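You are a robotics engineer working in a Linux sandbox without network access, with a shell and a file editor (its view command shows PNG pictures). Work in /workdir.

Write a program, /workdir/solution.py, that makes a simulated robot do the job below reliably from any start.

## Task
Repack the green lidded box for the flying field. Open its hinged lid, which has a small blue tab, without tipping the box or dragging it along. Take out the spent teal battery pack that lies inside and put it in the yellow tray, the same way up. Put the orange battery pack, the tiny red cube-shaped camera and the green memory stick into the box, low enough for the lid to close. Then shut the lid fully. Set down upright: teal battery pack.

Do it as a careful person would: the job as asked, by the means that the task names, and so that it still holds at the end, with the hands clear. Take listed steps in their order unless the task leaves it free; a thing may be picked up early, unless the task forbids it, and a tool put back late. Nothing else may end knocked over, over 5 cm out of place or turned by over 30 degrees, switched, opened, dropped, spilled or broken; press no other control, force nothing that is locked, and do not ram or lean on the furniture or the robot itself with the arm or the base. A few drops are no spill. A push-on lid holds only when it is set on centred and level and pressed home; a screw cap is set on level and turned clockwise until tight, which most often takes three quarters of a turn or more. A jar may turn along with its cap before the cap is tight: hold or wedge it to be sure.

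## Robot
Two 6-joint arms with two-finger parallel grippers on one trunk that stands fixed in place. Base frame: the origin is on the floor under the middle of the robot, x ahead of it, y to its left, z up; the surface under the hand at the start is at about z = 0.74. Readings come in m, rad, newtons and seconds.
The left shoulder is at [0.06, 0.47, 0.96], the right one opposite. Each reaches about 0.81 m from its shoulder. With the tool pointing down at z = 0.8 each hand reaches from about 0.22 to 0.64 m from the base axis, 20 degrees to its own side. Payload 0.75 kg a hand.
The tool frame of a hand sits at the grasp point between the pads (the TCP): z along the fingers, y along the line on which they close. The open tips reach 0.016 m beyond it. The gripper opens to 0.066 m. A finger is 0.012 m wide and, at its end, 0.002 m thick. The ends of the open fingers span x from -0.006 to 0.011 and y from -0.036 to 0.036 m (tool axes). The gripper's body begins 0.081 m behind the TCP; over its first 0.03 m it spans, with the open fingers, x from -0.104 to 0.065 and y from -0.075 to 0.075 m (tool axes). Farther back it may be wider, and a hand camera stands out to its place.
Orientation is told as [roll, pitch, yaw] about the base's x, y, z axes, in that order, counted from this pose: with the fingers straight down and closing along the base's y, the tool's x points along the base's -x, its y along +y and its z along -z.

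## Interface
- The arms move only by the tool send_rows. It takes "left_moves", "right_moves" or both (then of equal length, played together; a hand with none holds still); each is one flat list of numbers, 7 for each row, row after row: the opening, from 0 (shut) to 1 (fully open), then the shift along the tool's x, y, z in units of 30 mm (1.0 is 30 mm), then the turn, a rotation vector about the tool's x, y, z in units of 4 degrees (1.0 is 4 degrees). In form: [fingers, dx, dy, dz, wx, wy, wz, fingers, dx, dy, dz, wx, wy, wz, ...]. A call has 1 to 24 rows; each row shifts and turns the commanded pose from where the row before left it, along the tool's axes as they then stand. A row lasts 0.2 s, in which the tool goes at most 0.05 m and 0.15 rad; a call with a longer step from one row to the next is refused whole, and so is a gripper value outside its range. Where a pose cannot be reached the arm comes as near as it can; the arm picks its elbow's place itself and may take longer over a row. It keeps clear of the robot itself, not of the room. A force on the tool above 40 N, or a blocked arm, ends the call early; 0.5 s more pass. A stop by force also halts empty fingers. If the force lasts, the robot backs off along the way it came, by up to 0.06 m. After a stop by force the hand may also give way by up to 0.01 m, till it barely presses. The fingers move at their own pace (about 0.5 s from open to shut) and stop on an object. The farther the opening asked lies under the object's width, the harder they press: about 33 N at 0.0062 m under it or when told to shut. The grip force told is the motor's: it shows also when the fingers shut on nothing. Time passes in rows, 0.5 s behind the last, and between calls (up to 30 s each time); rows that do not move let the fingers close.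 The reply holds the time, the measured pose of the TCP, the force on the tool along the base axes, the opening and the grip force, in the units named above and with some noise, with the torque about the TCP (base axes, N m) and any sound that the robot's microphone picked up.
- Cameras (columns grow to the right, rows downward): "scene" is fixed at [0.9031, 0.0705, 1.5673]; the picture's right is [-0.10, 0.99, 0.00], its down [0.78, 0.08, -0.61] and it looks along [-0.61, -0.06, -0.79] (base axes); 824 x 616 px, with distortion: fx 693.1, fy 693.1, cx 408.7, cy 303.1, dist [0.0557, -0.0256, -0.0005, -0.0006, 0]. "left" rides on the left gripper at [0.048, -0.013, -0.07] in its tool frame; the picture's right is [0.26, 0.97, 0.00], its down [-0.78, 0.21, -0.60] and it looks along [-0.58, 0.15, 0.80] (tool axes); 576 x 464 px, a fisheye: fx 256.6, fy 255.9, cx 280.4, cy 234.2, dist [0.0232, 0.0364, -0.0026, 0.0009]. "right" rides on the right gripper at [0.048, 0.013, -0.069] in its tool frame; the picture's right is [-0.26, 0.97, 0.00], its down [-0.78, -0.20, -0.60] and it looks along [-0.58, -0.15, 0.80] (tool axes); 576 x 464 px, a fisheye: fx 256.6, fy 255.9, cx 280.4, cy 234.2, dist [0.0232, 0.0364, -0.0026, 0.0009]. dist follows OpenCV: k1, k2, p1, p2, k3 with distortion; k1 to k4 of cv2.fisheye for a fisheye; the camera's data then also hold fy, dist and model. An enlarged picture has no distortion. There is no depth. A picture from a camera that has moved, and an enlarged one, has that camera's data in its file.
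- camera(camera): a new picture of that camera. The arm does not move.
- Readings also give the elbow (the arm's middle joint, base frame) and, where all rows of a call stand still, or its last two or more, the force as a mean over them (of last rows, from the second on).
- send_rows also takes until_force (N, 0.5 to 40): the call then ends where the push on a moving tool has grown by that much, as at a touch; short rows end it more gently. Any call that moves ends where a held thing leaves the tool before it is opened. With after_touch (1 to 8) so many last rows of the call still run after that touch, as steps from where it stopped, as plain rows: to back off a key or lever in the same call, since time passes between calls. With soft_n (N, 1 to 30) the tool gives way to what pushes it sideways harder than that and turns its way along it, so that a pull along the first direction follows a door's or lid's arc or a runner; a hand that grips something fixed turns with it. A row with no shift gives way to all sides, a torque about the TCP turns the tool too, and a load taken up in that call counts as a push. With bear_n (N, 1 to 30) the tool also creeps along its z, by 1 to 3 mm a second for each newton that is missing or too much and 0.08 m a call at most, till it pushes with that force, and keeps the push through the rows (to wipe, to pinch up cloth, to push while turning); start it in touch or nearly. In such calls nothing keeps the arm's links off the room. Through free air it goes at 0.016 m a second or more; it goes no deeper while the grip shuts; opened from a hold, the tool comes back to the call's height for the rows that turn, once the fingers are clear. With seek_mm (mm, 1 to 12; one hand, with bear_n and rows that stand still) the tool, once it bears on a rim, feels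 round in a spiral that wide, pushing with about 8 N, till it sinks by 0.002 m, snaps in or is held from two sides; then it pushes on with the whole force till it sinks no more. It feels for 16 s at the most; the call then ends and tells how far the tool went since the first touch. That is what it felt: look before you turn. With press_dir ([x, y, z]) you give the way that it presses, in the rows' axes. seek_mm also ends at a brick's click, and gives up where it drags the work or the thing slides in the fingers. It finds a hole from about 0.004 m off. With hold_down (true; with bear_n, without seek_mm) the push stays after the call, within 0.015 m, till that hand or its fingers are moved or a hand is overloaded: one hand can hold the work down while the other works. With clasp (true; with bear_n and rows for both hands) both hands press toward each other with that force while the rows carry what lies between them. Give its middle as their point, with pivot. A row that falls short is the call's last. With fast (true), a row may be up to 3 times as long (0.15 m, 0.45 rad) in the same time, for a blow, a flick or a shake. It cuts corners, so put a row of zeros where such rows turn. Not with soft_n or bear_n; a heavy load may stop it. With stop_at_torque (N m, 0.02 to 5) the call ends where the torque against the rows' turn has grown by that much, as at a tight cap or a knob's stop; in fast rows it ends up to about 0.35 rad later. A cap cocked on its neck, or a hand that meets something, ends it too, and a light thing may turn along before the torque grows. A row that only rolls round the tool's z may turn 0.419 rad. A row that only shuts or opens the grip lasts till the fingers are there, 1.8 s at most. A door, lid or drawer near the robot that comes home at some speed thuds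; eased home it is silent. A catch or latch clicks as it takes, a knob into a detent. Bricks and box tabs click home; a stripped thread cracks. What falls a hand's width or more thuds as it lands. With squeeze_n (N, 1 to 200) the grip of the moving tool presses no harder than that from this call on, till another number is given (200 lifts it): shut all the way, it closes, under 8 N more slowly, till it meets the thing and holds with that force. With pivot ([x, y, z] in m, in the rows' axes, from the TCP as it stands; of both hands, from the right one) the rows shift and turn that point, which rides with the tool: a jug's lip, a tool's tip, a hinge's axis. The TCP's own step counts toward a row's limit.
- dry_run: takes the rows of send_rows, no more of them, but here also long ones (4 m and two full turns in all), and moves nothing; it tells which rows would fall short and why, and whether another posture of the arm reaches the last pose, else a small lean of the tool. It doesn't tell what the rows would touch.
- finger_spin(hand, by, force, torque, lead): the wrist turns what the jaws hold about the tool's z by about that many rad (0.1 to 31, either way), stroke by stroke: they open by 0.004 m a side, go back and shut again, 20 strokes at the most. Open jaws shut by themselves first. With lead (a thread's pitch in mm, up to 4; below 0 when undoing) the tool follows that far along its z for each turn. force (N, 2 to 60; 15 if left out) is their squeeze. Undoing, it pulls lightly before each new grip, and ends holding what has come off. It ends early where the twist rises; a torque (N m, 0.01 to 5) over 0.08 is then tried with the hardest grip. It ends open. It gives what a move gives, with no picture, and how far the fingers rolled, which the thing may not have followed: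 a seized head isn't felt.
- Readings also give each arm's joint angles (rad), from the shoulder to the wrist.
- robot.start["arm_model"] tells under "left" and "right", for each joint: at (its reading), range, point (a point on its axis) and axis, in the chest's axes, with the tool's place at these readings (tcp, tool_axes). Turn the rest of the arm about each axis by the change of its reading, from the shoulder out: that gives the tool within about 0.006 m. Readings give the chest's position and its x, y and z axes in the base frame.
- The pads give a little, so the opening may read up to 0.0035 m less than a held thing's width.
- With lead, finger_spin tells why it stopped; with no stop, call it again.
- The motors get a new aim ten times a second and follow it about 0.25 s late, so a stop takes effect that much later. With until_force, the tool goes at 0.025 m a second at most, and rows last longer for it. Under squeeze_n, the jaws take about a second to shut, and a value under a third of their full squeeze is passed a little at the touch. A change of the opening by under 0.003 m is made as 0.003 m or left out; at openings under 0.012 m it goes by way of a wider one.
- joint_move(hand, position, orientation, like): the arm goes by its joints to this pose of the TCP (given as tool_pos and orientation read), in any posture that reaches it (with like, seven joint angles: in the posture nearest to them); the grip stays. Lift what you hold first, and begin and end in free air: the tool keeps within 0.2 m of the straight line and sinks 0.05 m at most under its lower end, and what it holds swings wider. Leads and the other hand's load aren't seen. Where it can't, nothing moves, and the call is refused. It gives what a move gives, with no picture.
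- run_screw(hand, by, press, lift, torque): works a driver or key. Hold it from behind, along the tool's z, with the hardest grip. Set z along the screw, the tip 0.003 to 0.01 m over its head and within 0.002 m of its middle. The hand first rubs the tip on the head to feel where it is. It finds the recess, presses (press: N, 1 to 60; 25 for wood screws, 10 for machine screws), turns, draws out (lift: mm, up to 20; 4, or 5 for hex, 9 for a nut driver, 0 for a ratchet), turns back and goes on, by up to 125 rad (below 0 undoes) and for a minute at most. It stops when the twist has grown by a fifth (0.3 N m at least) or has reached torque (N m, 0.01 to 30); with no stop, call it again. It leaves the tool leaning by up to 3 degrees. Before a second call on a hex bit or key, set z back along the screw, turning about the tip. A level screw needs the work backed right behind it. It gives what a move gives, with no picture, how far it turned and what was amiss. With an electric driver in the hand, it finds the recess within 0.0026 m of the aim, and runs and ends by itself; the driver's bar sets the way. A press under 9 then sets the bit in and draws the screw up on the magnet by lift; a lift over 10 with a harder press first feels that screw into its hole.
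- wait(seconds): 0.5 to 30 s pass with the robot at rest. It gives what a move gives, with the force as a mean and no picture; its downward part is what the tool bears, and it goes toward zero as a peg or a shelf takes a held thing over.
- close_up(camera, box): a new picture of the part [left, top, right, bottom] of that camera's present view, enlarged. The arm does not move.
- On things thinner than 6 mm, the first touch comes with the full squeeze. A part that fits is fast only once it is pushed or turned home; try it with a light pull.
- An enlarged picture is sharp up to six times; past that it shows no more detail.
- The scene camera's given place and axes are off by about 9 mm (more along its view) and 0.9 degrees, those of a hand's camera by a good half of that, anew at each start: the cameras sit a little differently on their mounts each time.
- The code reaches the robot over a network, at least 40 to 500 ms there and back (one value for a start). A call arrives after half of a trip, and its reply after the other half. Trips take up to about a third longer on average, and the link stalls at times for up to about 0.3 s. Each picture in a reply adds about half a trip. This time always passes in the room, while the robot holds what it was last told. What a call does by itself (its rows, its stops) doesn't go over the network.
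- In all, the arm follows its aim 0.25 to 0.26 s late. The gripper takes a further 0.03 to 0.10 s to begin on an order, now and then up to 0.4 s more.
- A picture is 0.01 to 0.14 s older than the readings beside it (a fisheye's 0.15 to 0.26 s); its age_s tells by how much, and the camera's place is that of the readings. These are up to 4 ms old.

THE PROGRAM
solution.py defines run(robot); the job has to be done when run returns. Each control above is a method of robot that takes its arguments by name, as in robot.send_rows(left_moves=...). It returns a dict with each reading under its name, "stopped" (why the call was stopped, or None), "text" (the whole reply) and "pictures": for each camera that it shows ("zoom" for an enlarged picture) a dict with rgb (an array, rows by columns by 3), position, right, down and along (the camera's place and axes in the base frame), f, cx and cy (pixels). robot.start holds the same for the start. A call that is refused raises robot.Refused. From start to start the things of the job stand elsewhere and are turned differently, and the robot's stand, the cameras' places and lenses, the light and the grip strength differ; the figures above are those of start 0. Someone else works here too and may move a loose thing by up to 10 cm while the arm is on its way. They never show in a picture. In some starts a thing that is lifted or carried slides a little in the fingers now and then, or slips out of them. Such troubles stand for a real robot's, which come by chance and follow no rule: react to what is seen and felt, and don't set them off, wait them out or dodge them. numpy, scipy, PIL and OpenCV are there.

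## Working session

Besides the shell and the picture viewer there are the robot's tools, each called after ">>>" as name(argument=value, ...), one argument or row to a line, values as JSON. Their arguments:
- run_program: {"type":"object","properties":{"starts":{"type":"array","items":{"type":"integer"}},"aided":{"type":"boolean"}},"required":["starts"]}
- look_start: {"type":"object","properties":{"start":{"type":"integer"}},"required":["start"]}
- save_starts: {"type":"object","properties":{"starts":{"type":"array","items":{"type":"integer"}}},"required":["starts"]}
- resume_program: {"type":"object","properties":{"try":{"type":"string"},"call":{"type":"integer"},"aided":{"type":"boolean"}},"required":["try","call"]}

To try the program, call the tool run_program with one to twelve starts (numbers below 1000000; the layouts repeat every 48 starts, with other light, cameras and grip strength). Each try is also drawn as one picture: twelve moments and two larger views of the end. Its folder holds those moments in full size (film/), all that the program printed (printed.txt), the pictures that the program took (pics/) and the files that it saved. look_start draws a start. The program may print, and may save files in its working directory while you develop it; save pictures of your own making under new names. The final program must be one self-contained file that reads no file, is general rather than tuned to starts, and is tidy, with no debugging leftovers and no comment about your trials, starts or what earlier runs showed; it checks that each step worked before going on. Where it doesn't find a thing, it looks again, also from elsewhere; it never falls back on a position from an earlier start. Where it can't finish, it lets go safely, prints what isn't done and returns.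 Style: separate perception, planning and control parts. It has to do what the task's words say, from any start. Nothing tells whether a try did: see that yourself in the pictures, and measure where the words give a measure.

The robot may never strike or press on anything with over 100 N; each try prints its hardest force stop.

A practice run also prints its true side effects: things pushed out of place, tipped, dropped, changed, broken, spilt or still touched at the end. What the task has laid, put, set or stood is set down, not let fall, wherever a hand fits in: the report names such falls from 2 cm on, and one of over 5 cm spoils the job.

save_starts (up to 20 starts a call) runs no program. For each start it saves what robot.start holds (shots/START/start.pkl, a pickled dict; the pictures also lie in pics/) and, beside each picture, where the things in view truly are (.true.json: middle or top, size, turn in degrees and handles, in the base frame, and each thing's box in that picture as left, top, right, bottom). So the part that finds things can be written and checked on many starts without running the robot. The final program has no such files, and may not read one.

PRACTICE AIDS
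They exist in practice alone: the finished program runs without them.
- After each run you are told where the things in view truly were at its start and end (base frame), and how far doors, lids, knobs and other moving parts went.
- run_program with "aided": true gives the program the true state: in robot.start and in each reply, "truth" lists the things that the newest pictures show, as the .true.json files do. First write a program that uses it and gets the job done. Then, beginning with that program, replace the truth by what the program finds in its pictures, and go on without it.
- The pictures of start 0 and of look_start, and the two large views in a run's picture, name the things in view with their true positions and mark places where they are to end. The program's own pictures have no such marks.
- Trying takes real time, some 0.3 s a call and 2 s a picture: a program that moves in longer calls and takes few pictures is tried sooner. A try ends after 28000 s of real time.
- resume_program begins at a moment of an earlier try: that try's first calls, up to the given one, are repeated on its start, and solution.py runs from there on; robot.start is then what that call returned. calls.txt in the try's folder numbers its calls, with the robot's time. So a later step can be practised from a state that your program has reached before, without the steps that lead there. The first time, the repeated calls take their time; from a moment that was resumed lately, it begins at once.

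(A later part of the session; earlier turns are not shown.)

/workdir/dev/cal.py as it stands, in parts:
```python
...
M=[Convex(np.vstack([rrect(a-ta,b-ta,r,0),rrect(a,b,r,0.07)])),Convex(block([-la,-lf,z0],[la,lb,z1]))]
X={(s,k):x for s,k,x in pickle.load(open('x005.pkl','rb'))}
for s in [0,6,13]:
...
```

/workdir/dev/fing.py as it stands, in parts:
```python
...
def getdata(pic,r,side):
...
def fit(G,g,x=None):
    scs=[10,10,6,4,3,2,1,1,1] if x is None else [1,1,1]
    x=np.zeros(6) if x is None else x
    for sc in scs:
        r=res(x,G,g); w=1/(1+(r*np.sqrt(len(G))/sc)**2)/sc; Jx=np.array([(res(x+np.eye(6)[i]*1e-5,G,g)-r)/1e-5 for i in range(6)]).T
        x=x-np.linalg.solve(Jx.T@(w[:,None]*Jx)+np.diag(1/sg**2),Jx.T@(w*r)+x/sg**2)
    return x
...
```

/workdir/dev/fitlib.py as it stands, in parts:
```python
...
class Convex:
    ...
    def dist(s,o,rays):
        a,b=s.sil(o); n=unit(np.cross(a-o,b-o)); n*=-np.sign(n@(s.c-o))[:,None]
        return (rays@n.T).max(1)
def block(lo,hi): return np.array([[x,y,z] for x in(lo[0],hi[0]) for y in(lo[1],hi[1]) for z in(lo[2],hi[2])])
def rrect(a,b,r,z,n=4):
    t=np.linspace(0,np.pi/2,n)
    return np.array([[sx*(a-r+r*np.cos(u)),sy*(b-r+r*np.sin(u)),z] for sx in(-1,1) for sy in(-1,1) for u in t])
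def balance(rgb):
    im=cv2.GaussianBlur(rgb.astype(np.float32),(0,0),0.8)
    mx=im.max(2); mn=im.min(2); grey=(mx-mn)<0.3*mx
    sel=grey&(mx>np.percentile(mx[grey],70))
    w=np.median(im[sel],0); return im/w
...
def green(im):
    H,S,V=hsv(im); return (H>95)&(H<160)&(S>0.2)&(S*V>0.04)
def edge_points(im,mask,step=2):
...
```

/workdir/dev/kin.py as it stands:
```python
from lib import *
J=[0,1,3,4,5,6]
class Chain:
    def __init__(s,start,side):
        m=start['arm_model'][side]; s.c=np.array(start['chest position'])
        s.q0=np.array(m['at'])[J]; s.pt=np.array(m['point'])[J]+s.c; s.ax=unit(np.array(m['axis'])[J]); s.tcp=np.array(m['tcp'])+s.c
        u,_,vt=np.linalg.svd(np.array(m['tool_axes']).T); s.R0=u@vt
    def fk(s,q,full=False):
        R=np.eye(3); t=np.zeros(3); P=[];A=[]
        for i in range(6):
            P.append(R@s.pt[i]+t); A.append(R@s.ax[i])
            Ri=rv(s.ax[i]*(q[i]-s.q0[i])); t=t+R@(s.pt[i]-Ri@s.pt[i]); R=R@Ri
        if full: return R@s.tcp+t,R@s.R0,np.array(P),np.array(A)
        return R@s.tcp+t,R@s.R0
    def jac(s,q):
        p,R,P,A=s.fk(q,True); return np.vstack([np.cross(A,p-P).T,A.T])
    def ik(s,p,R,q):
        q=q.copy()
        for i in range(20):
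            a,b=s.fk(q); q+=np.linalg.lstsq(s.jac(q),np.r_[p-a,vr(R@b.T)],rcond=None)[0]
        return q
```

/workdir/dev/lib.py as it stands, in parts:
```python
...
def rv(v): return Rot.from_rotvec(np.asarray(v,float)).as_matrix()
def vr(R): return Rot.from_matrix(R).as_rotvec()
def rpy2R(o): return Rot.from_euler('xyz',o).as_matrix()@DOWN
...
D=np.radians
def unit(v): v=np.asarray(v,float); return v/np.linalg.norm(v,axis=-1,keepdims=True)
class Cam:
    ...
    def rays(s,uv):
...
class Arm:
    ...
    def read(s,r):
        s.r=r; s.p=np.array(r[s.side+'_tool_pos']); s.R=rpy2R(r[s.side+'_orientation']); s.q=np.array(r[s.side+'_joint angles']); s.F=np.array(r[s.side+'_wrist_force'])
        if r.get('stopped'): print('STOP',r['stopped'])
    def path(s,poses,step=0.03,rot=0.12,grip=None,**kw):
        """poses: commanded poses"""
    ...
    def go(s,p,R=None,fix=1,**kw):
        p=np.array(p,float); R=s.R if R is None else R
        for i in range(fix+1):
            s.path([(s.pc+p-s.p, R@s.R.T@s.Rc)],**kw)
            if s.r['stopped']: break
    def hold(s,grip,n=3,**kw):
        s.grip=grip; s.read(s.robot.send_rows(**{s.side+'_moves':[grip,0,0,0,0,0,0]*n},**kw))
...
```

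>>> run_program(
  starts=[0],
  aided=true,
)

```text
start 0: the program ran to its end; ended at 38 s after 39 calls; force stops 0; side effects: none; picture: runs/010_start0/film.png
truly, at the start (base frame, m): battery safe lid middle [0.544, -0.001, 0.813], turned to -0.0 degrees (shut 0.0, open 115.0); yellow reject tray middle [0.263, -0.174, 0.75], turned -85.0 degrees; battery pack middle [0.247, 0.045, 0.759], turned -154.0 degrees; battery safe middle [0.544, 0.0, 0.775], turned 0.0 degrees; mini camera middle [0.489, 0.128, 0.749], turned -119.0 degrees; memory stick middle [0.389, 0.197, 0.744], turned 147.0 degrees; capacitor middle [0.279, 0.332, 0.751], turned 45.0 degrees; paper cup middle [0.401, 0.395, 0.786], turned 133.0 degrees
truly, at the end (base frame, m): battery safe lid middle [0.544, 0.017, 0.813], turned to -0.0 degrees (shut 0.0, open 115.0); yellow reject tray middle [0.263, -0.174, 0.75], turned -85.0 degrees; battery pack middle [0.247, 0.045, 0.759], turned -154.0 degrees; battery safe middle [0.544, 0.018, 0.775], turned 0.0 degrees; mini camera middle [0.489, 0.128, 0.749], turned -119.0 degrees; memory stick middle [0.389, 0.197, 0.744], turned 147.0 degrees; wire reel middle [0.753, 0.179, 0.753], turned -49.0 degrees; capacitor middle [0.279, 0.332, 0.751], turned 45.0 degrees; paper cup middle [0.401, 0.395, 0.786], turned 133.0 degrees
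truly, parts that move: battery safe lid turns from 0 (shut) to 115 (open) degrees: -0 at the start, -0 to 0.1 on the way, -0 at the end
front [ 547 -130  803] F [15.4  1.9  3.7] box [0.544, 0.0, 0.775] 0.0 0 lid -0.0 []
touch [ 549 -102  803] F [-19.3 -12.8  12.3] box [0.544, 0.002, 0.775] 0.0 0 lid -0.0 []
back [ 546 -102  805] F [18.6 10.9  3.8] box [0.544, 0.002, 0.775] 0.0 0 lid -0.0 []
0 [ 544 -103  804] F [18.4 10.6  0. ] box [0.544, 0.002, 0.775] 0.0 0 lid -0.0 []
1 [ 543 -104  803] F [20.5  9.8 -3. ] box [0.544, 0.002, 0.775] 0.0 0 lid -0.0 []
2 [ 542 -104  802] F [15.1  6.8 -6. ] box [0.544, 0.002, 0.775] 0.0 0 lid -0.0 []
3 [ 542 -105  801] F [17.   5.6 -8.4] box [0.544, 0.002, 0.775] 0.0 0 lid -0.0 []
4 [ 541 -104  801] F [ 17.7   6.4 -11. ] box [0.544, 0.002, 0.775] 0.0 0 lid -0.0 []
5 [ 540 -102  806] F [ 17.7   4.7 -10.2] box [0.544, 0.002, 0.775] 0.0 0 lid -0.0 []
6 [ 541 -102  810] F [ 21.    7.8 -12.1] box [0.544, 0.002, 0.775] 0.0 0 lid 0.0 []
7 [ 541 -102  811] F [ 22.    7.4 -14.7] box [0.544, 0.002, 0.775] 0.0 0 lid 0.1 []
8 [ 541 -103  815] F [ 19.9   6.7 -13.4] box [0.544, 0.003, 0.776] 0.0 1 lid 0.1 []
9 [ 540 -102  820] F [ 21.4   7.9 -14.1] box [0.544, 0.004, 0.778] 0.0 2 lid 0.1 []
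10 [ 541 -102  825] F [ 18.8   8.6 -13.7] box [0.544, 0.005, 0.78] 0.0 3 lid 0.1 []
11 [ 542 -101  830] F [ 21.9   9.4 -13.3] box [0.544, 0.006, 0.782] 0.0 5 lid 0.1 []
12 [ 542 -102  838] F [ 19.9   9.1 -10.5] box [0.544, 0.01, 0.777] 0.0 1 lid -0.0 []
13 [ 543 -102  846] F [16.4  6.5 -9.1] box [0.544, 0.018, 0.775] 0.0 0 lid -0.0 []
held [ 543 -102  846] F [16.4  6.5 -9.1] box [0.544, 0.018, 0.775] 0.0 0 lid -0.0 []
down [ 542 -102  826] F [-14.7  -6.2   5.3] box [0.544, 0.018, 0.775] 0.0 0 lid -0.0 []
```

```bash
cd /workdir/dev; cat > kp.py <<'E'
from kin import *
np.set_printoptions(suppress=True,linewidth=200,precision=2)
for s in [0,6,13]:
  L=pickle.load(open(f'../runs/005_start{s}/log.pkl','rb'))
  for sd in ['right','left']:
    ch=Chain(L['start'],sd); E=[];Tq=[]
    for e in L['log']:
        if e['side']!=sd: continue
        q=np.array(e['r'][sd+'_joint angles'])[J]
        p=np.array(e['r'][sd+'_tool_pos']);R=rpy2R(e['r'][sd+'_orientation'])
        d=ch.ik(p,R,q)-ch.ik(e['pc'],e['Rc'],q)
        t=ch.jac(q).T@np.r_[e['r'][sd+'_wrist_force'],e['r'][sd+'_torque']]
        E.append(d);Tq.append(t)
    E=np.array(E);Tq=np.array(Tq)
    print(s,sd,[tuple(np.round(np.polyfit(E[:,i],Tq[:,i],1),2).tolist()) for i in range(6)])
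    print('   tau range',Tq.min(0),Tq.max(0),' e range',E.min(0)*1000,E.max(0)*1000)
E
python kp.py
```

```text
0 right [(-22.3, -0.02), (38.09, -0.19), (400.34, 1.14), (-35.84, 0.31), (192.11, -0.64), (-1.86, -0.02)]
   tau range [-2.05 -3.08 -6.47 -0.98 -5.25 -0.08] [1.85 4.69 5.33 0.81 3.97 0.04]  e range [ -6.9   -8.1  -14.85  -0.44  -8.39  -8.19] [ 7.05 38.03  9.91 16.57 11.34  3.8 ]
0 left [(206.72, 0.49), (-30.87, 0.9), (430.68, 2.19), (-7.7, -0.04), (17.29, 1.14), (2.61, -0.02)]
   tau range [-0.35 -2.72 -5.11 -0.26 -3.67 -0.05] [2.02 2.67 6.78 0.27 4.84 0.01]  e range [ -5.36 -12.78 -11.59  -5.24  -3.88  -6.89] [ 2.36 30.73 12.05  8.43 12.94  4.77]
6 right [(38.43, 0.04), (67.99, -0.65), (397.14, 0.68), (-16.53, 0.08), (154.86, -0.69), (1.83, -0.0)]
   tau range [-0.85 -2.72 -4.93 -0.76 -3.87 -0.09] [0.6  3.75 4.9  0.71 3.26 0.05]  e range [ -5.34  -9.66 -14.35  -0.78  -2.41 -11.84] [ 6.66 33.95  8.75 13.13 10.5   3.04]
6 left [(104.21, 0.09), (29.97, 0.05), (537.27, -0.7), (-7.83, -0.12), (-123.36, 0.76), (4.31, -0.01)]
   tau range [-0.41 -3.22 -4.42 -0.29 -3.2  -0.06] [ 1.    1.77  5.67 -0.02  3.45  0.03]  e range [ -5.96 -15.31  -8.18  -6.01  -6.59 -10.92] [ 3.73 26.6  14.25  6.74  8.02  5.91]
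13 right [(20.14, 0.09), (63.72, -0.36), (385.2, -0.2), (-16.38, 0.11), (28.37, 0.13), (-0.51, -0.02)]
   tau range [-1.46 -2.71 -4.74 -0.64 -3.91 -0.08] [1.84 3.92 4.95 0.67 3.39 0.02]  e range [ -7.97 -14.59  -9.4   -9.96  -7.8   -8.14] [11.04 34.64 14.63 13.76 14.67 10.08]
13 left [(54.9, -0.33), (-25.62, 1.09), (33.9, 0.91), (5.12, -0.12), (38.83, 0.0), (1.07, 0.02)]
   tau range [-0.73 -1.79 -4.99 -0.3  -3.5  -0.01] [-0.14  2.86  6.31  0.04  4.76  0.09]  e range [ -6.17 -11.38 -19.98  -1.59  -3.98  -9.94] [ 2.68 29.02 11.43  9.66 17.45  3.69]
```

```bash
cd /workdir; cat mont.py; ls runs/010_start0/pics; python - <<'E'
from PIL import Image
import glob
fs=sorted(glob.glob('runs/010_start0/pics/0*_right.png'))[1:]
ims=[Image.open(f).crop((130,80,430,330)).resize((600,500),Image.LANCZOS) for f in fs]
W=Image.new('RGB',(1200,1000))
for i,im in enumerate(ims[:4]): W.paste(im,((i%2)*600,(i//2)*500))
W.save('v/a.png')
E
```

```text
import pickle,numpy as np,cv2
for k in range(4):
    ims=[]
    for s in range(k*12,k*12+12):
        d=pickle.load(open(f'shots/{s}/start.pkl','rb'))
        im=d['pictures']['scene']['rgb'][:,:,::-1].copy()
        im=cv2.resize(im,(618,462),interpolation=cv2.INTER_AREA)
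        cv2.putText(im,str(s),(5,25),0,0.9,(0,255,255),2)
        ims.append(im)
    cv2.imwrite(f'v/m{k}.png',np.vstack([np.hstack(ims[i*3:i*3+3]) for i in range(4)]))
000_left.json
000_left.png
000_right.json
000_right.png
000_scene.json
000_scene.png
006_right.json
006_right.png
020_right.json
020_right.png
025_right.json
025_right.png
042_right.json
042_right.png
046_right.json
046_right.png
```

View /workdir/v/a.png

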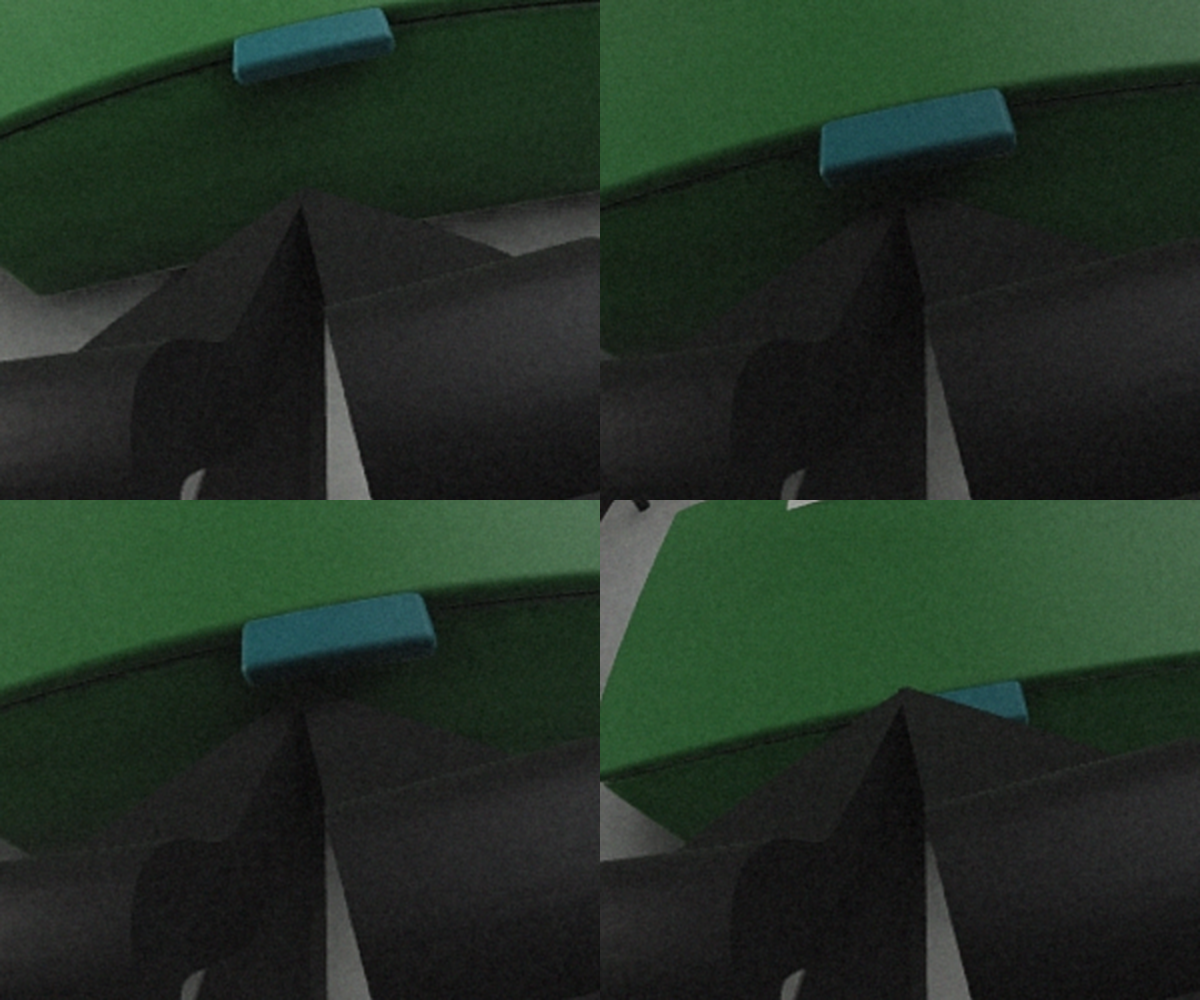

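```bash
cd /workdir/dev; cat > mkcal.py <<'E'
from fitlib import *
from kin import *
import fing
np.set_printoptions(suppress=True,linewidth=200)
g=np.array([120,80,10.4,1.4,119.8,80,81.1,70.9,73])/1000
a,b,r,ta,la,lf,lb,z0,z1=g
M=[Convex(np.vstack([rrect(a-ta,b-ta,r,0),rrect(a,b,r,0.07)])),Convex(block([-la,-lf,z0],[la,lb,z1]))]
X={(s,k):x for s,k,x in pickle.load(open('x005.pkl','rb'))}
gf=np.array([0.00886,-0.0011,0.00135,-0.00094,0.221,0.339,0.392,0.084])
from tarm import torques
out={}
for s in [0,6,13]:
  L=pickle.load(open(f'../runs/005_start{s}/log.pkl','rb')); T={t['name']:t for t in L['start']['truth']}; b=np.array(T['battery safe']['centre']); b[2]=0.74
  for sd in ['right','left']:
    ch=Chain(L['start'],sd); data=[]
    G=[fing.getdata(e['pic'],e['r'],sd) for e in L['log'] if e['side']==sd]+[fing.getdata(L['start']['pictures'][sd],L['start'],sd)]; G=[d for d in G if d]
    he=fing.fit(G,gf) if G else np.zeros(6)
    for k,e in enumerate(L['log']):
        if e['side']!=sd: continue
        c=Cam(e['pic']); im=balance(c.rgb); m=green(im); lab,n=ndi.label(m); m=lab==1+np.argmax(np.bincount(lab.ravel())[1:])
        P,co=edge_points(im,m); ok=(co.min(1)>0.3)&(co.max(1)-co.min(1)<0.1); P=P[ok]
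        q=np.array(e['r'][sd+'_joint angles'])[J]; p,R=ch.fk(q)
        pr=np.array(e['r'][sd+'_tool_pos']);Rr=rpy2R(e['r'][sd+'_orientation'])
        data.append(dict(k=k,o=Rr.T@(c.p-pr),rays=c.rays(P)@(Rr.T@c.R).T,p=pr,R=Rr,Jq=ch.jac(q),tau=torques(ch,q)))
    def pose(x,d):
        e=d['Jq']@(x[:6]+x[12:18]*d['tau']); e[:3]+=x[18:21]; return e
    def res(x,d):
        e=pose(x,d); R=rv(e[3:])@d['R']; o=d['p']+e[:3]+R@(d['o']+x[6:9])-b; r=d['rays']@(R@rv(x[9:12])).T
        return np.min([m.dist(o,r) for m in M],0)*256
    n=sum(d['n'] for d in G)
    sg=np.r_[[.04]*6,[.0007 if n>1 else .003]*3,[.008]*3,[.01]*6,[.003]*3]; x0=np.zeros(21); x0[6:12]=he
    x=least_squares(lambda x:np.r_[np.concatenate([(pose(x,d)-X[s,d['k']])/np.r_[[.006]*3,[.015]*3] for d in data]),(x-x0)/sg],x0,loss='cauchy',x_scale=sg).x
    for sc in [6,3,2,1,.5]:
        x=least_squares(lambda x:np.r_[np.concatenate([res(x,d) for d in data])/4/np.sqrt(1+(np.concatenate([res(x,d) for d in data])/sc)**2),(x-x0)/sg],x,x_scale=sg,max_nfev=15).x
    print(s,sd,n,'fing',np.round(he[:3]*1000,1),'dq',np.round(np.degrees(x[:6]),1),'he',np.round(x[6:9]*1000,1),np.round(np.degrees(x[9:12]),1),'k',np.round(x[12:18]*1000,1),'base',np.round(x[18:]*1000,1))
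    print('   med',np.round([np.median(abs(res(x,d))) for d in data],2))
    out[s,sd]=x
pickle.dump(out,open('cal.pkl','wb'))
E
cat > tarm.py <<'E'
from kin import *
def torques(ch,q):
    p,R,PP,A=ch.fk(q,True)
    return np.array([sum(m_*np.cross(c_-PP[i],[0,0,-9.8])@A[i] for j,m_,c_ in [(1,.8,(PP[1]+PP[2])/2),(2,.8,(PP[2]+PP[4])/2),(5,.9,PP[4]+.08*R[:,2]-0.01*R[:,0])] if j>=i) for i in range(6)])
def frame(z,y):
    z=unit(z); y=np.array(y,float); y=unit(y-z*(y@z)); return np.c_[np.cross(y,z),y,z]
class TArm(Arm):
    def __init__(s,robot,side,x,start=None):
        s.x=x; s.ch=Chain(start or robot.start,side); Arm.__init__(s,robot,side)
    def err(s,q):
        e=s.ch.jac(q)@(s.x[:6]+s.x[12:18]*torques(s.ch,q)); e[:3]+=s.x[18:21]; return e
    def true(s):
        e=s.err(s.q[J]); return s.p+e[:3],rv(e[3:])@s.R
    def toread(s,p,R):
        q=s.q[J].copy(); p0,R0=s.p,s.R
        for t in np.linspace(0.2,1,5): q=s.ch.ik(p0+(p-p0)*t,rv(vr(R@R0.T)*t)@R0,q)
        for i in range(2):
            e=s.err(q); pr,Rr=p-e[:3],rv(-e[3:])@R; q=s.ch.ik(pr,Rr,q)
        return pr,Rr
    def tgo(s,p,R,**kw): s.go(*s.toread(np.array(p,float),R),**kw)
    def pt(s,v): p,R=s.true(); return p+R@np.array(v)
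def both(A,steps,n=1,**kw):
    """steps: {side:(dp world, dw world)}"""
    mv={}
    for a in A:
        dp,dw=steps.get(a.side,(np.zeros(3),np.zeros(3))); rows=[]; dp=np.array(dp,float); dw=np.array(dw,float)
        for i in range(n):
            w=a.Rc.T@dw/n; rows+=[a.grip,*(a.Rc.T@dp/n/0.03),*(w/D(4))]; a.Rc=a.Rc@rv(w)
        a.pc=a.pc+dp; mv[a.side+'_moves']=[float(v) for v in rows]
    r=A[0].robot.send_rows(**mv,**kw)
    for a in A: a.read(r)
    return r
E
time python mkcal.py
```

```text
0 right 9 fing [-3.4 -3.7 -0.6] dq [ 0.7 -0.2  0.6 -2.2 -1.  -0.9] he [-3.1 -3.5 -0.8] [-0.1 -0.1 -0.1] k [ 0.   0.5 -1.9  4.3  1.7 -0. ] base [-1.7 -0.3  0.4]
   med [0.55 0.4  0.61 0.17 0.68 0.41 0.34 0.49 0.68 0.28 0.23 0.87]
0 left 6 fing [-2.7 -3.9 -0.7] dq [ 0.3 -1.3  0.4 -0.1 -2.   2.7] he [-2.6 -3.9 -0.8] [ 0.6 -0.1 -0.6] k [ 0.   1.6 -0.   4.6  1.7 -0. ] base [-1.8  0.8  0.3]
   med [0.37 0.66 0.39 0.28 0.38 0.62 0.22]
6 right 10 fing [ 9.  -0.1 -0.3] dq [-1.  -0.2 -0.4  0.7  2.   0.8] he [ 9.1  0.1 -0.3] [-0.5 -0.   0.2] k [ 0.   1.6 -2.3  0.1 -1.2 -0. ] base [-0.2  0.2  0.3]
   med [0.97 1.46 0.26 3.96 2.94 0.36 0.71 1.22 0.88 5.62 0.3  0.65]
6 left 7 fing [ 2.2 -1.1 -0.1] dq [ 0.3  0.8  1.2 -1.  -0.4 -0.8] he [ 2.3 -1.1 -0. ] [ 0.3  0.  -0.3] k [-0.  -1.4 -5.1 -2.   0.4 -0. ] base [ 0.5  0.3 -0.2]
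   med [0.37 1.69 0.92 0.2  2.51 0.27 0.2 ]
13 right 10 fing [ 3.5  0.6 -1.2] dq [ 1.1  0.3 -0.2 -3.8 -0.6 -0. ] he [ 3.7  0.7 -1.2] [ 0. -0. -0.] k [ 0.   0.1  1.2  3.6  0.5 -0. ] base [-0.4  0.4 -0.4]
   med [0.98 0.5  1.19 0.21 0.2  0.13 0.36 0.54 0.34 0.39 0.34 0.63]
13 left 6 fing [1.9 1.9 5.8] dq [-2.  -0.  -0.3  5.1  2.7 -1.1] he [1.8 2.1 5.8] [-0.1 -0.1 -0.6] k [-0.  -0.2  0.2  0.4  0.1  0. ] base [ 0.9 -0.1 -0. ]
   med [0.24 0.6  0.68 0.26 0.97 0.51 0.3 ]
real	0m27.380s
user	0m45.397s
sys	0m0.461s
```

```bash
cd /workdir; cat > solution.py <<'E'
import sys; sys.path.insert(0,'/workdir/dev')
from tarm import *
np.set_printoptions(suppress=True,linewidth=200,precision=1)
CAL=pickle.load(open('/workdir/dev/cal.pkl','rb'))
def run(robot):
    def tr(r): return {t['name']:t for t in r['truth']}
    b=np.array(tr(robot.start)['battery safe']['centre']); b[2]=0.74
    S={0.544:0}.get(round(b[0],3),13)
    a=TArm(robot,'right',CAL[S,'right']); l=TArm(robot,'left',CAL[S,'left'])
    def st(tag,cam=None):
        r=robot.camera(camera=cam) if cam else a.r
        T=tr(r); B=T['battery safe']
        print(tag,'R',(a.pt([0,0,.016])-b)*1000,a.F,np.degrees(vr(a.R@a.Rc.T)),a.r['right_width'],a.r['right_grip_force'],'L',(l.pt([0,0,.016])-b)*1000,l.F,'box',(np.array(B['centre'])-b)[:2]*1000,B['yaw'],B['tilt'],'lid',T['battery safe lid']['now'],[l for l in a.r['text'].split('\n') if not l.startswith(('left','right','chest','t:'))] or '')
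        return T
    RL=frame([0.35,-0.65,-0.67],[-1,0,0]); print(RL)
    tl=b+[0,0.088,0.06]-0.016*RL[:,2]
    l.tgo(tl+[0,0.02,0.1],RL,fix=0,grip=0); l.tgo(tl,RL,fix=2)
    R=frame([0.6,0.68,-0.42],[0.66,-0.1,0.76]); 
    if R[2,0]<0: R=frame([0.6,0.68,-0.42],[-0.66,0.1,-0.76])
    c=R[:,1]*np.sign(R[2,1]); print(R)
    w=0.010
    tip=b+[0.0,-0.090,0.050]-c*w/2-0.016*R[:,2]-0.004*R[:,0]
    a.tgo(tip+[0,-0.03,0.12],R,fix=0,grip=w/0.066); a.tgo(tip+[0,-0.025,0],R,fix=1); a.tgo(tip,R,fix=2); l.read(a.r); st('front','right')
    for k in range(8):
        both([a,l],{'right':([0,0.005,0],[0,0,0]),'left':([0,-0.005,0],[0,0,0])}); T=st(k)
        if a.r['stopped']: break
    st('sq','right'); st('sq','scene')
    for w in [0.015,0.02,0.025,0.03,0.035,0.04,0.05]:
        a.hold(w/0.066,3); l.read(a.r); T=st(w)
        if T['battery safe lid']['now']>5 or T['battery safe']['tilt']>5: break
    st('sq','right'); st('sq','scene')
E
```

```text
(no output)
```

>>> run_program(
  starts=[0],
  aided=true,
)

```text
start 0: the program ran to its end; ended at 32 s after 27 calls; force stops 0; side effects: battery safe is still touched; picture: runs/011_start0/film.png
truly, at the start (base frame, m): battery safe lid middle [0.544, -0.001, 0.813], turned to -0.0 degrees (shut 0.0, open 115.0); yellow reject tray middle [0.263, -0.174, 0.75], turned -85.0 degrees; battery pack middle [0.247, 0.045, 0.759], turned -154.0 degrees; battery safe middle [0.544, 0.0, 0.775], turned 0.0 degrees; mini camera middle [0.489, 0.128, 0.749], turned -119.0 degrees; memory stick middle [0.389, 0.197, 0.744], turned 147.0 degrees; capacitor middle [0.279, 0.332, 0.751], turned 45.0 degrees; paper cup middle [0.401, 0.395, 0.786], turned 133.0 degrees
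truly, at the end (base frame, m): battery safe lid middle [0.548, -0.003, 0.821], turned to -0.0 degrees (shut 0.0, open 115.0); yellow reject tray middle [0.263, -0.174, 0.75], turned -85.0 degrees; battery pack middle [0.247, 0.045, 0.759], turned -154.0 degrees; battery safe middle [0.549, 0.001, 0.783], turned -4.0 degrees; mini camera middle [0.489, 0.128, 0.749], turned -119.0 degrees; memory stick middle [0.389, 0.197, 0.744], turned 147.0 degrees; wire reel middle [0.753, 0.179, 0.753], turned -49.0 degrees; paper cup middle [0.401, 0.395, 0.786], turned 133.0 degrees; capacitor middle [0.279, 0.332, 0.751], turned 45.0 degrees; half-built quadcopter middle [0.563, 0.484, 0.758], turned 63.0 degrees; capacitor middle [0.337, 0.453, 0.751], turned 96.0 degrees
truly, parts that move: battery safe lid turns from 0 (shut) to 115 (open) degrees: -0 at the start, -0 to -0 on the way, -0 at the end
[[ 0.  -0.9  0.4]
 [-0.7 -0.2 -0.7]
 [ 0.7 -0.3 -0.7]]
[[-0.5  0.6  0.6]
 [ 0.7 -0.1  0.7]
 [ 0.5  0.8 -0.4]]
front R [  0.3 -92.   44. ] [-3.6 -3.7  5.8] [0.3 0.6 0.1] 0.0092 0.0 L [ 0.1 87.4 58.6] [-5.3  3.6  1.7] box [0. 0.] 0.0 0 lid -0.0 
0 R [  0.7 -91.   43.9] [-13.1 -12.3   7.2] [ 0.4  0.7 -0.4] 0.0092 0.1 L [-0.4 85.6 59.4] [-14.3  11.6   6.3] box [0. 1.] 0.0 0 lid -0.0 
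1 R [  3.4 -90.8  42.1] [-12.6 -15.3   8.3] [ 0.3  0.9 -1. ] 0.0092 0.0 L [ 4.  85.6 58.9] [-14.1  14.9   6.4] box [0. 1.] 0.0 0 lid -0.0 
2 R [  6.1 -90.9  40.3] [-12.4 -16.4   6.7] [ 0.1  0.9 -1.5] 0.0092 0.0 L [ 6.8 85.6 57.6] [-14.2  16.4   6.9] box [0. 1.] 0.0 0 lid -0.0 
3 R [  9.5 -91.1  39.4] [-13.1 -22.5   8.8] [-0.   1.2 -2.2] 0.0092 0.0 L [10.4 85.1 56.4] [-15.6  20.9   6.2] box [0. 0.] 0.0 0 lid -0.0 
4 R [ 12.5 -91.3  38.1] [-13.8 -24.7   8.7] [-0.1  1.3 -2.8] 0.0088 0.1 L [13.5 85.1 56. ] [-15.2  21.9   6.2] box [0. 0.] 0.0 0 lid -0.0 
5 R [ 15.8 -91.7  36.6] [-13.1 -26.7   8.4] [-0.2  1.6 -3.4] 0.0088 0.0 L [17.2 84.9 55.3] [-15.6  25.7   8. ] box [0. 0.] 0.0 0 lid -0.0 
6 R [ 18.3 -91.9  34.8] [-13.5 -29.4   8.9] [-0.3  1.8 -3.9] 0.0088 0.1 L [20.5 85.  53.4] [-14.8  26.9   7. ] box [1. 0.] -1.0 0 lid -0.0 
7 R [ 21.4 -92.3  32. ] [-14.8 -32.    8.6] [-0.6  2.  -4.6] 0.0088 0.0 L [24.6 84.3 54. ] [-15.   31.    8.6] box [1. 0.] -1.0 1 lid -0.0 
sq R [ 21.4 -92.3  32. ] [-14.8 -32.    8.6] [-0.6  2.  -4.6] 0.0088 0.0 L [24.6 84.3 54. ] [-15.   31.    8.6] box [1. 0.] -1.0 1 lid -0.0 
sq R [ 21.4 -92.3  32. ] [-14.8 -32.    8.6] [-0.6  2.  -4.6] 0.0088 0.0 L [24.6 84.3 54. ] [-15.   31.    8.6] box [1. 0.] -1.0 2 lid -0.0 
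0.015 R [ 21.5 -91.8  30.2] [-14.8 -30.6   6.6] [-0.9  2.1 -4.4] 0.0146 0.0 L [25.5 83.9 54.6] [-12.3  29.6   7.8] box [2. 1.] -2.0 3 lid -0.0 
0.02 R [ 22.  -91.7  30.4] [ -9.2 -29.6   5. ] [-1.1  1.8 -4.5] 0.0194 0.0 L [26.4 83.9 55.1] [-11.9  28.1   7.2] box [3. 1.] -2.0 4 lid -0.0 
0.025 R [ 21.7 -91.3  30.2] [ -6.7 -26.1   4.5] [-1.1  1.8 -4.4] 0.0252 0.1 L [26.9 84.  55.3] [-9.  27.2  7. ] box [4. 1.] -3.0 5 lid -0.0 
0.03 R [ 21.1 -91.2  29.9] [ -7.5 -25.8   3.8] [-1.2  1.7 -4.3] 0.0303 0.2 L [27.3 83.8 55.5] [-8.4 26.7  6.7] box [5. 1.] -4.0 6 lid -0.0 
sq R [ 21.1 -91.2  29.9] [ -7.5 -25.8   3.8] [-1.2  1.7 -4.3] 0.0303 0.2 L [27.3 83.8 55.5] [-8.4 26.7  6.7] box [5. 1.] -4.0 6 lid -0.0 
sq R [ 21.1 -91.2  29.9] [ -7.5 -25.8   3.8] [-1.2  1.7 -4.3] 0.0303 0.2 L [27.3 83.8 55.5] [-8.4 26.7  6.7] box [5. 1.] -4.0 6 lid -0.0
```

```bash
cd /workdir; ls runs/011_start0/pics | grep png; python - <<'E'
from PIL import Image
import glob
fs=sorted(glob.glob('runs/011_start0/pics/0*_right.png'))[1:]; gs=sorted(glob.glob('runs/011_start0/pics/0*_scene.png'))[1:]
W=Image.new('RGB',(1500,1000))
for i,f in enumerate(fs[:3]): W.paste(Image.open(f).crop((110,70,460,350)).resize((500,400),Image.LANCZOS),(i*500,0))
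for i,f in enumerate(gs[:2]): W.paste(Image.open(f).crop((170,280,590,616)).resize((750,600),Image.LANCZOS),(i*750,400))
W.save('v/a.png')
E
```

```text
000_left.png
000_right.png
000_scene.png
014_right.png
024_right.png
025_scene.png
031_right.png
032_scene.png
```

View /workdir/v/a.png

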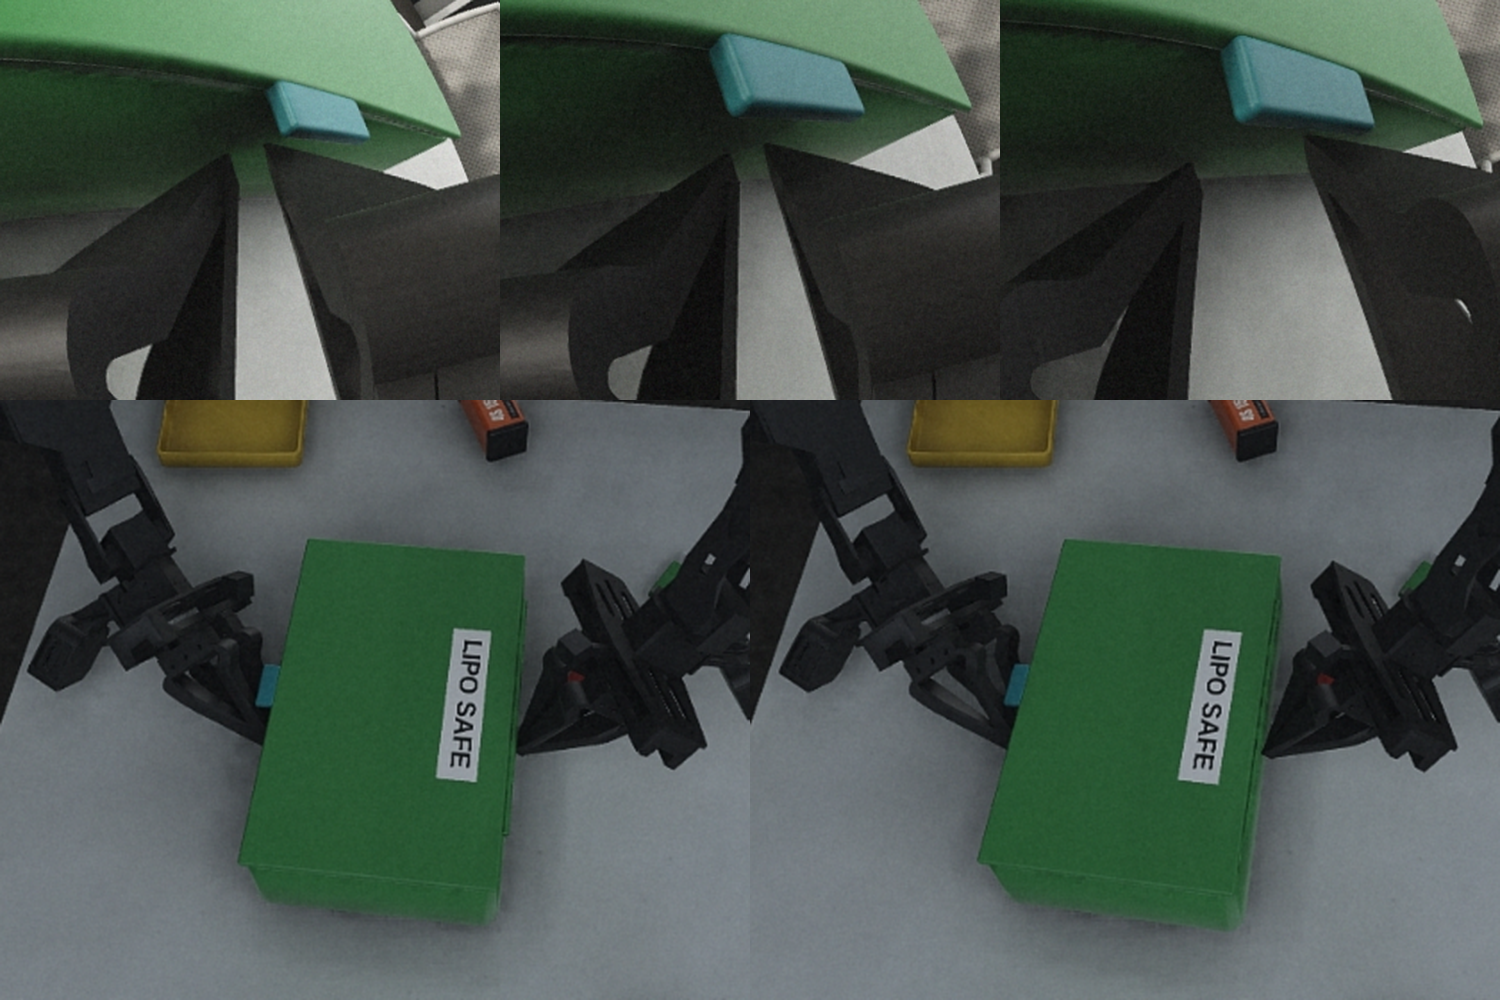

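```bash
cd /workdir; cat > dev/exp.py <<'E'
from tarm import *
np.set_printoptions(suppress=True,linewidth=200,precision=0)
CAL=pickle.load(open('/workdir/dev/cal.pkl','rb'))
def tr(r): return {t['name']:t for t in r['truth']}
def setup(robot):
    b=np.array(tr(robot.start)['battery safe']['centre']); b[2]=0.74
    S={0.544:0}.get(round(b[0],3),13)
    a=TArm(robot,'right',CAL[S,'right']); l=TArm(robot,'left',CAL[S,'left'])
    def st(tag,cam=None):
        r=max(a.r,l.r,key=lambda r:r['t']); a.read({**r,'stopped':None}); l.read({**r,'stopped':None})
        if cam: r=robot.camera(camera=cam)
        T=tr(r); B=T['battery safe']
        print(tag,'R',(a.pt([0.004,0,.016])-b)*1000,a.F,a.r['right_width'],a.r['right_grip_force'],'L',(l.pt([0.004,0,.016])-b)*1000,l.F,'box',(np.array(B['centre'])-b-[0,0,.035])*1000,B['yaw'],B['tilt'],'lid',T['battery safe lid']['now'],[l for l in a.r['text'].split('\n') if not l.startswith(('left','right','chest','t:'))] or '')
        return T
    return b,a,l,st
Z=[0,0,0]
E
cat > solution.py <<'E'
import sys; sys.path.insert(0,'/workdir/dev')
from exp import *
def run(robot):
    b,a,l,st=setup(robot)
    RL=frame([0.0,-0.8,-0.6],[-1,0,0]); tl=b+[0,0.088,0.05]-RL@[.004,0,.016]
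    l.tgo(tl+[0,0.02,0.1],RL,fix=0,grip=0); l.tgo(tl,RL,fix=2)
    R=frame([0.0,0.8,-0.6],[1,0,0]); tip=b+[-0.0,-0.090,0.045]-R@[.004,0,.016]
    a.tgo(tip+[0,-0.03,0.12],R,fix=0,grip=0); a.tgo(tip+[0,-0.025,0],R,fix=1); a.tgo(tip,R,fix=2); st('front','right')
    for k in range(4):
        both([a,l],{'right':([-0.004,0.009,0.002],Z),'left':([-0.004,-0.009,0.002],Z)}); T=st(k)
    st('sq','right')
    for k in range(4):
        both([a,l],{'right':([0,0,0.012],Z),'left':([0,0,0.012],Z)}); T=st('up')
    st('w','right'); a.read(robot.wait(seconds=3)); st('w')
    for k in range(3):
        both([a,l],{'right':([0,0,-0.016],Z),'left':([0,0,-0.016],Z)}); T=st('dn')
    for k in range(3):
        both([a,l],{'right':([-0.012,0,0],Z),'left':([-0.012,0,0],Z)}); T=st('-x')
E
```

```text
(no output)
```

>>> run_program(
  starts=[0],
  aided=true,
)

```text
start 0: the program ran to its end; ended at 35 s after 28 calls; force stops 1, the hardest at 40 N; side effects: battery safe is still touched; picture: runs/012_start0/film.png
truly, at the start (base frame, m): battery safe lid middle [0.544, -0.001, 0.813], turned to -0.0 degrees (shut 0.0, open 115.0); yellow reject tray middle [0.263, -0.174, 0.75], turned -85.0 degrees; battery pack middle [0.247, 0.045, 0.759], turned -154.0 degrees; battery safe middle [0.544, 0.0, 0.775], turned 0.0 degrees; mini camera middle [0.489, 0.128, 0.749], turned -119.0 degrees; memory stick middle [0.389, 0.197, 0.744], turned 147.0 degrees; capacitor middle [0.279, 0.332, 0.751], turned 45.0 degrees; paper cup middle [0.401, 0.395, 0.786], turned 133.0 degrees
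truly, at the end (base frame, m): battery safe lid middle [0.572, 0.003, 0.817], turned to 2.6 degrees (shut 0.0, open 115.0); yellow reject tray middle [0.263, -0.174, 0.75], turned -85.0 degrees; battery pack middle [0.247, 0.045, 0.759], turned -154.0 degrees; battery safe middle [0.572, 0.003, 0.775], turned 1.0 degrees; mini camera middle [0.489, 0.128, 0.749], turned -119.0 degrees; memory stick middle [0.389, 0.197, 0.744], turned 147.0 degrees; wire reel middle [0.753, 0.179, 0.753], turned -49.0 degrees; paper cup middle [0.401, 0.395, 0.786], turned 133.0 degrees; capacitor middle [0.279, 0.332, 0.751], turned 45.0 degrees; half-built quadcopter middle [0.563, 0.484, 0.758], turned 63.0 degrees; capacitor middle [0.337, 0.453, 0.751], turned 96.0 degrees
truly, parts that move: battery safe lid turns from 0 (shut) to 115 (open) degrees: -0 at the start, -0 to 4.7 on the way, 2.6 at the end
.  2.] 0.0 25.3 L [-1. 83. 47.] [0. 3. 0.] box [0. 1. 0.] 0.0 0 lid -0.0 
1 R [  2. -85.  43.] [ 7. -8.  1.] 0.0 25.9 L [ 1. 83. 46.] [ 9.  5. -2.] box [0. 1. 0.] 0.0 0 lid -0.0 
2 R [  4. -85.  41.] [13. -9. -2.] 0.0 26.0 L [ 2. 83. 45.] [-2. 15.  1.] box [0. 1. 0.] 0.0 0 lid -0.0 
3 R [  6. -85.  40.] [  5. -19.  -1.] 0.0 25.6 L [ 4. 83. 43.] [-4. 22.  1.] box [0. 1. 0.] 0.0 0 lid -0.0 
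sq R [  6. -85.  40.] [  5. -19.  -1.] 0.0 25.6 L [ 4. 83. 43.] [-4. 22.  1.] box [0. 1. 0.] 0.0 0 lid -0.0 
up R [  3. -85.  37.] [ 21.  -9. -10.] 0.0 25.7 L [ 3. 83. 42.] [10. 13. -9.] box [0. 1. 0.] 0.0 0 lid -0.0 
up R [  3. -85.  46.] [ 21.  -9. -11.] 0.0 25.3 L [ 2. 83. 50.] [ 18.   9. -11.] box [0. 1. 0.] 0.0 0 lid -0.0 
up R [  2. -85.  54.] [ 23.  -8. -13.] 0.0 25.8 L [ 3. 83. 63.] [ 22.   9. -11.] box [0. 1. 0.] 0.0 0 lid 0.1 
up R [  2. -85.  63.] [ 22.  -8. -15.] 0.0 25.5 L [ 2. 83. 71.] [ 21.   8. -11.] box [14.  0.  5.] 1.0 2 lid 0.1 
w R [  2. -85.  63.] [ 22.  -8. -15.] 0.0 25.5 L [ 2. 83. 71.] [ 21.   8. -11.] box [25.  0.  1.] 1.0 1 lid 3.5 
w R [  2. -82.  73.] [ 14. -11.  -9.] 0.0 26.1 L [-1. 81. 71.] [ 15.   9. -11.] box [25.  0.  1.] 1.0 1 lid 3.9 
dn R [  3. -82.  74.] [  3. -18.   3.] 0.0 25.7 L [ 1. 81. 71.] [10. 14. -2.] box [26.  0.  1.] 1.0 1 lid 4.4 
dn R [  5. -80.  73.] [ -7. -23.  11.] 0.0 26.1 L [ 3. 81. 69.] [-13.  26.   8.] box [28.  0.  0.] 1.0 0 lid 4.7 
STOP stopped in row 1 (right hand): the force on the tool passed its limit at 40 N (the readings are from after the stop); the commanded pose is now the measured one
STOP stopped in row 1 (right hand): the force on the tool passed its limit at 40 N (the readings are from after the stop); the commanded pose is now the measured one
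dn R [  9. -80.  73.] [ 7.  3. -2.] 0.0 0.1 L [10. 82. 69.] [ 6. -2. -2.] box [32.  1.  0.] 2.0 0 lid 4.1 ['stops so far: 1, the hardest at 40 N', 'stopped in row 1 (right hand): the force on the tool passed its limit at 40 N (the readings are from after the stop); the commanded pose is now the measured one']
-x R [ -1. -84.  66.] [20.  5. -6.] 0.0 0.0 L [-6. 83. 54.] [ 21.  -9. -10.] box [31.  2.  0.] 2.0 0 lid 3.1 ['stops so far: 1, the hardest at 40 N']
-x R [-17. -84.  58.] [ 19.   5. -10.] 0.0 0.0 L [-18.  84.  54.] [21. -6. -9.] box [28.  3.  0.] 1.0 0 lid 2.6 ['stops so far: 1, the hardest at 40 N']
-x R [-29. -84.  58.] [ 19.   6. -10.] 0.0 0.1 L [-30.  84.  55.] [ 20.  -7. -10.] box [28.  3.  0.] 1.0 0 lid 2.6 ['stops so far: 1, the hardest at 40 N']
```

```bash
cd /workdir; ls runs/012_start0/pics runs/012_start0/film | grep png; head -3 runs/012_start0/printed.txt; python - <<'E'
from PIL import Image
import glob
fs=sorted(glob.glob('runs/012_start0/pics/0*_right.png'))[1:]; gs=sorted(glob.glob('runs/012_start0/film/*.png'))[-4::3]
W=Image.new('RGB',(1500,960))
for i,f in enumerate(fs[:3]): W.paste(Image.open(f).crop((110,70,460,350)).resize((500,400),Image.LANCZOS),(i*500,0))
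for i,f in enumerate(gs[:2]): im=Image.open(f); print(im.size); W.paste(im.resize((750,560),Image.LANCZOS),(i*750,400))
W.save('v/a.png')
E
```

```text
00_0s.png
01_5s.png
02_5s.png
03_11s.png
04_17s.png
05_17s.png
06_22s.png
07_22s.png
08_29s.png
09_35s.png
10_35s.png
11_35s.png
000_left.png
000_right.png
000_scene.png
014_right.png
019_right.png
025_right.png
front R [  1. -88.  44.] [-1. -1.  4.] 0.0 25.7 L [ 1. 87. 48.] [-7.  2.  3.] box [0. 0. 0.] 0.0 0 lid -0.0 
0 R [ -0. -85.  44.] [-2. -6.  2.] 0.0 25.3 L [-1. 83. 47.] [0. 3. 0.] box [0. 1. 0.] 0.0 0 lid -0.0 
1 R [  2. -85.  43.] [ 7. -8.  1.] 0.0 25.9 L [ 1. 83. 46.] [ 9.  5. -2.] box [0. 1. 0.] 0.0 0 lid -0.0 
(640, 400)
(640, 400)
```

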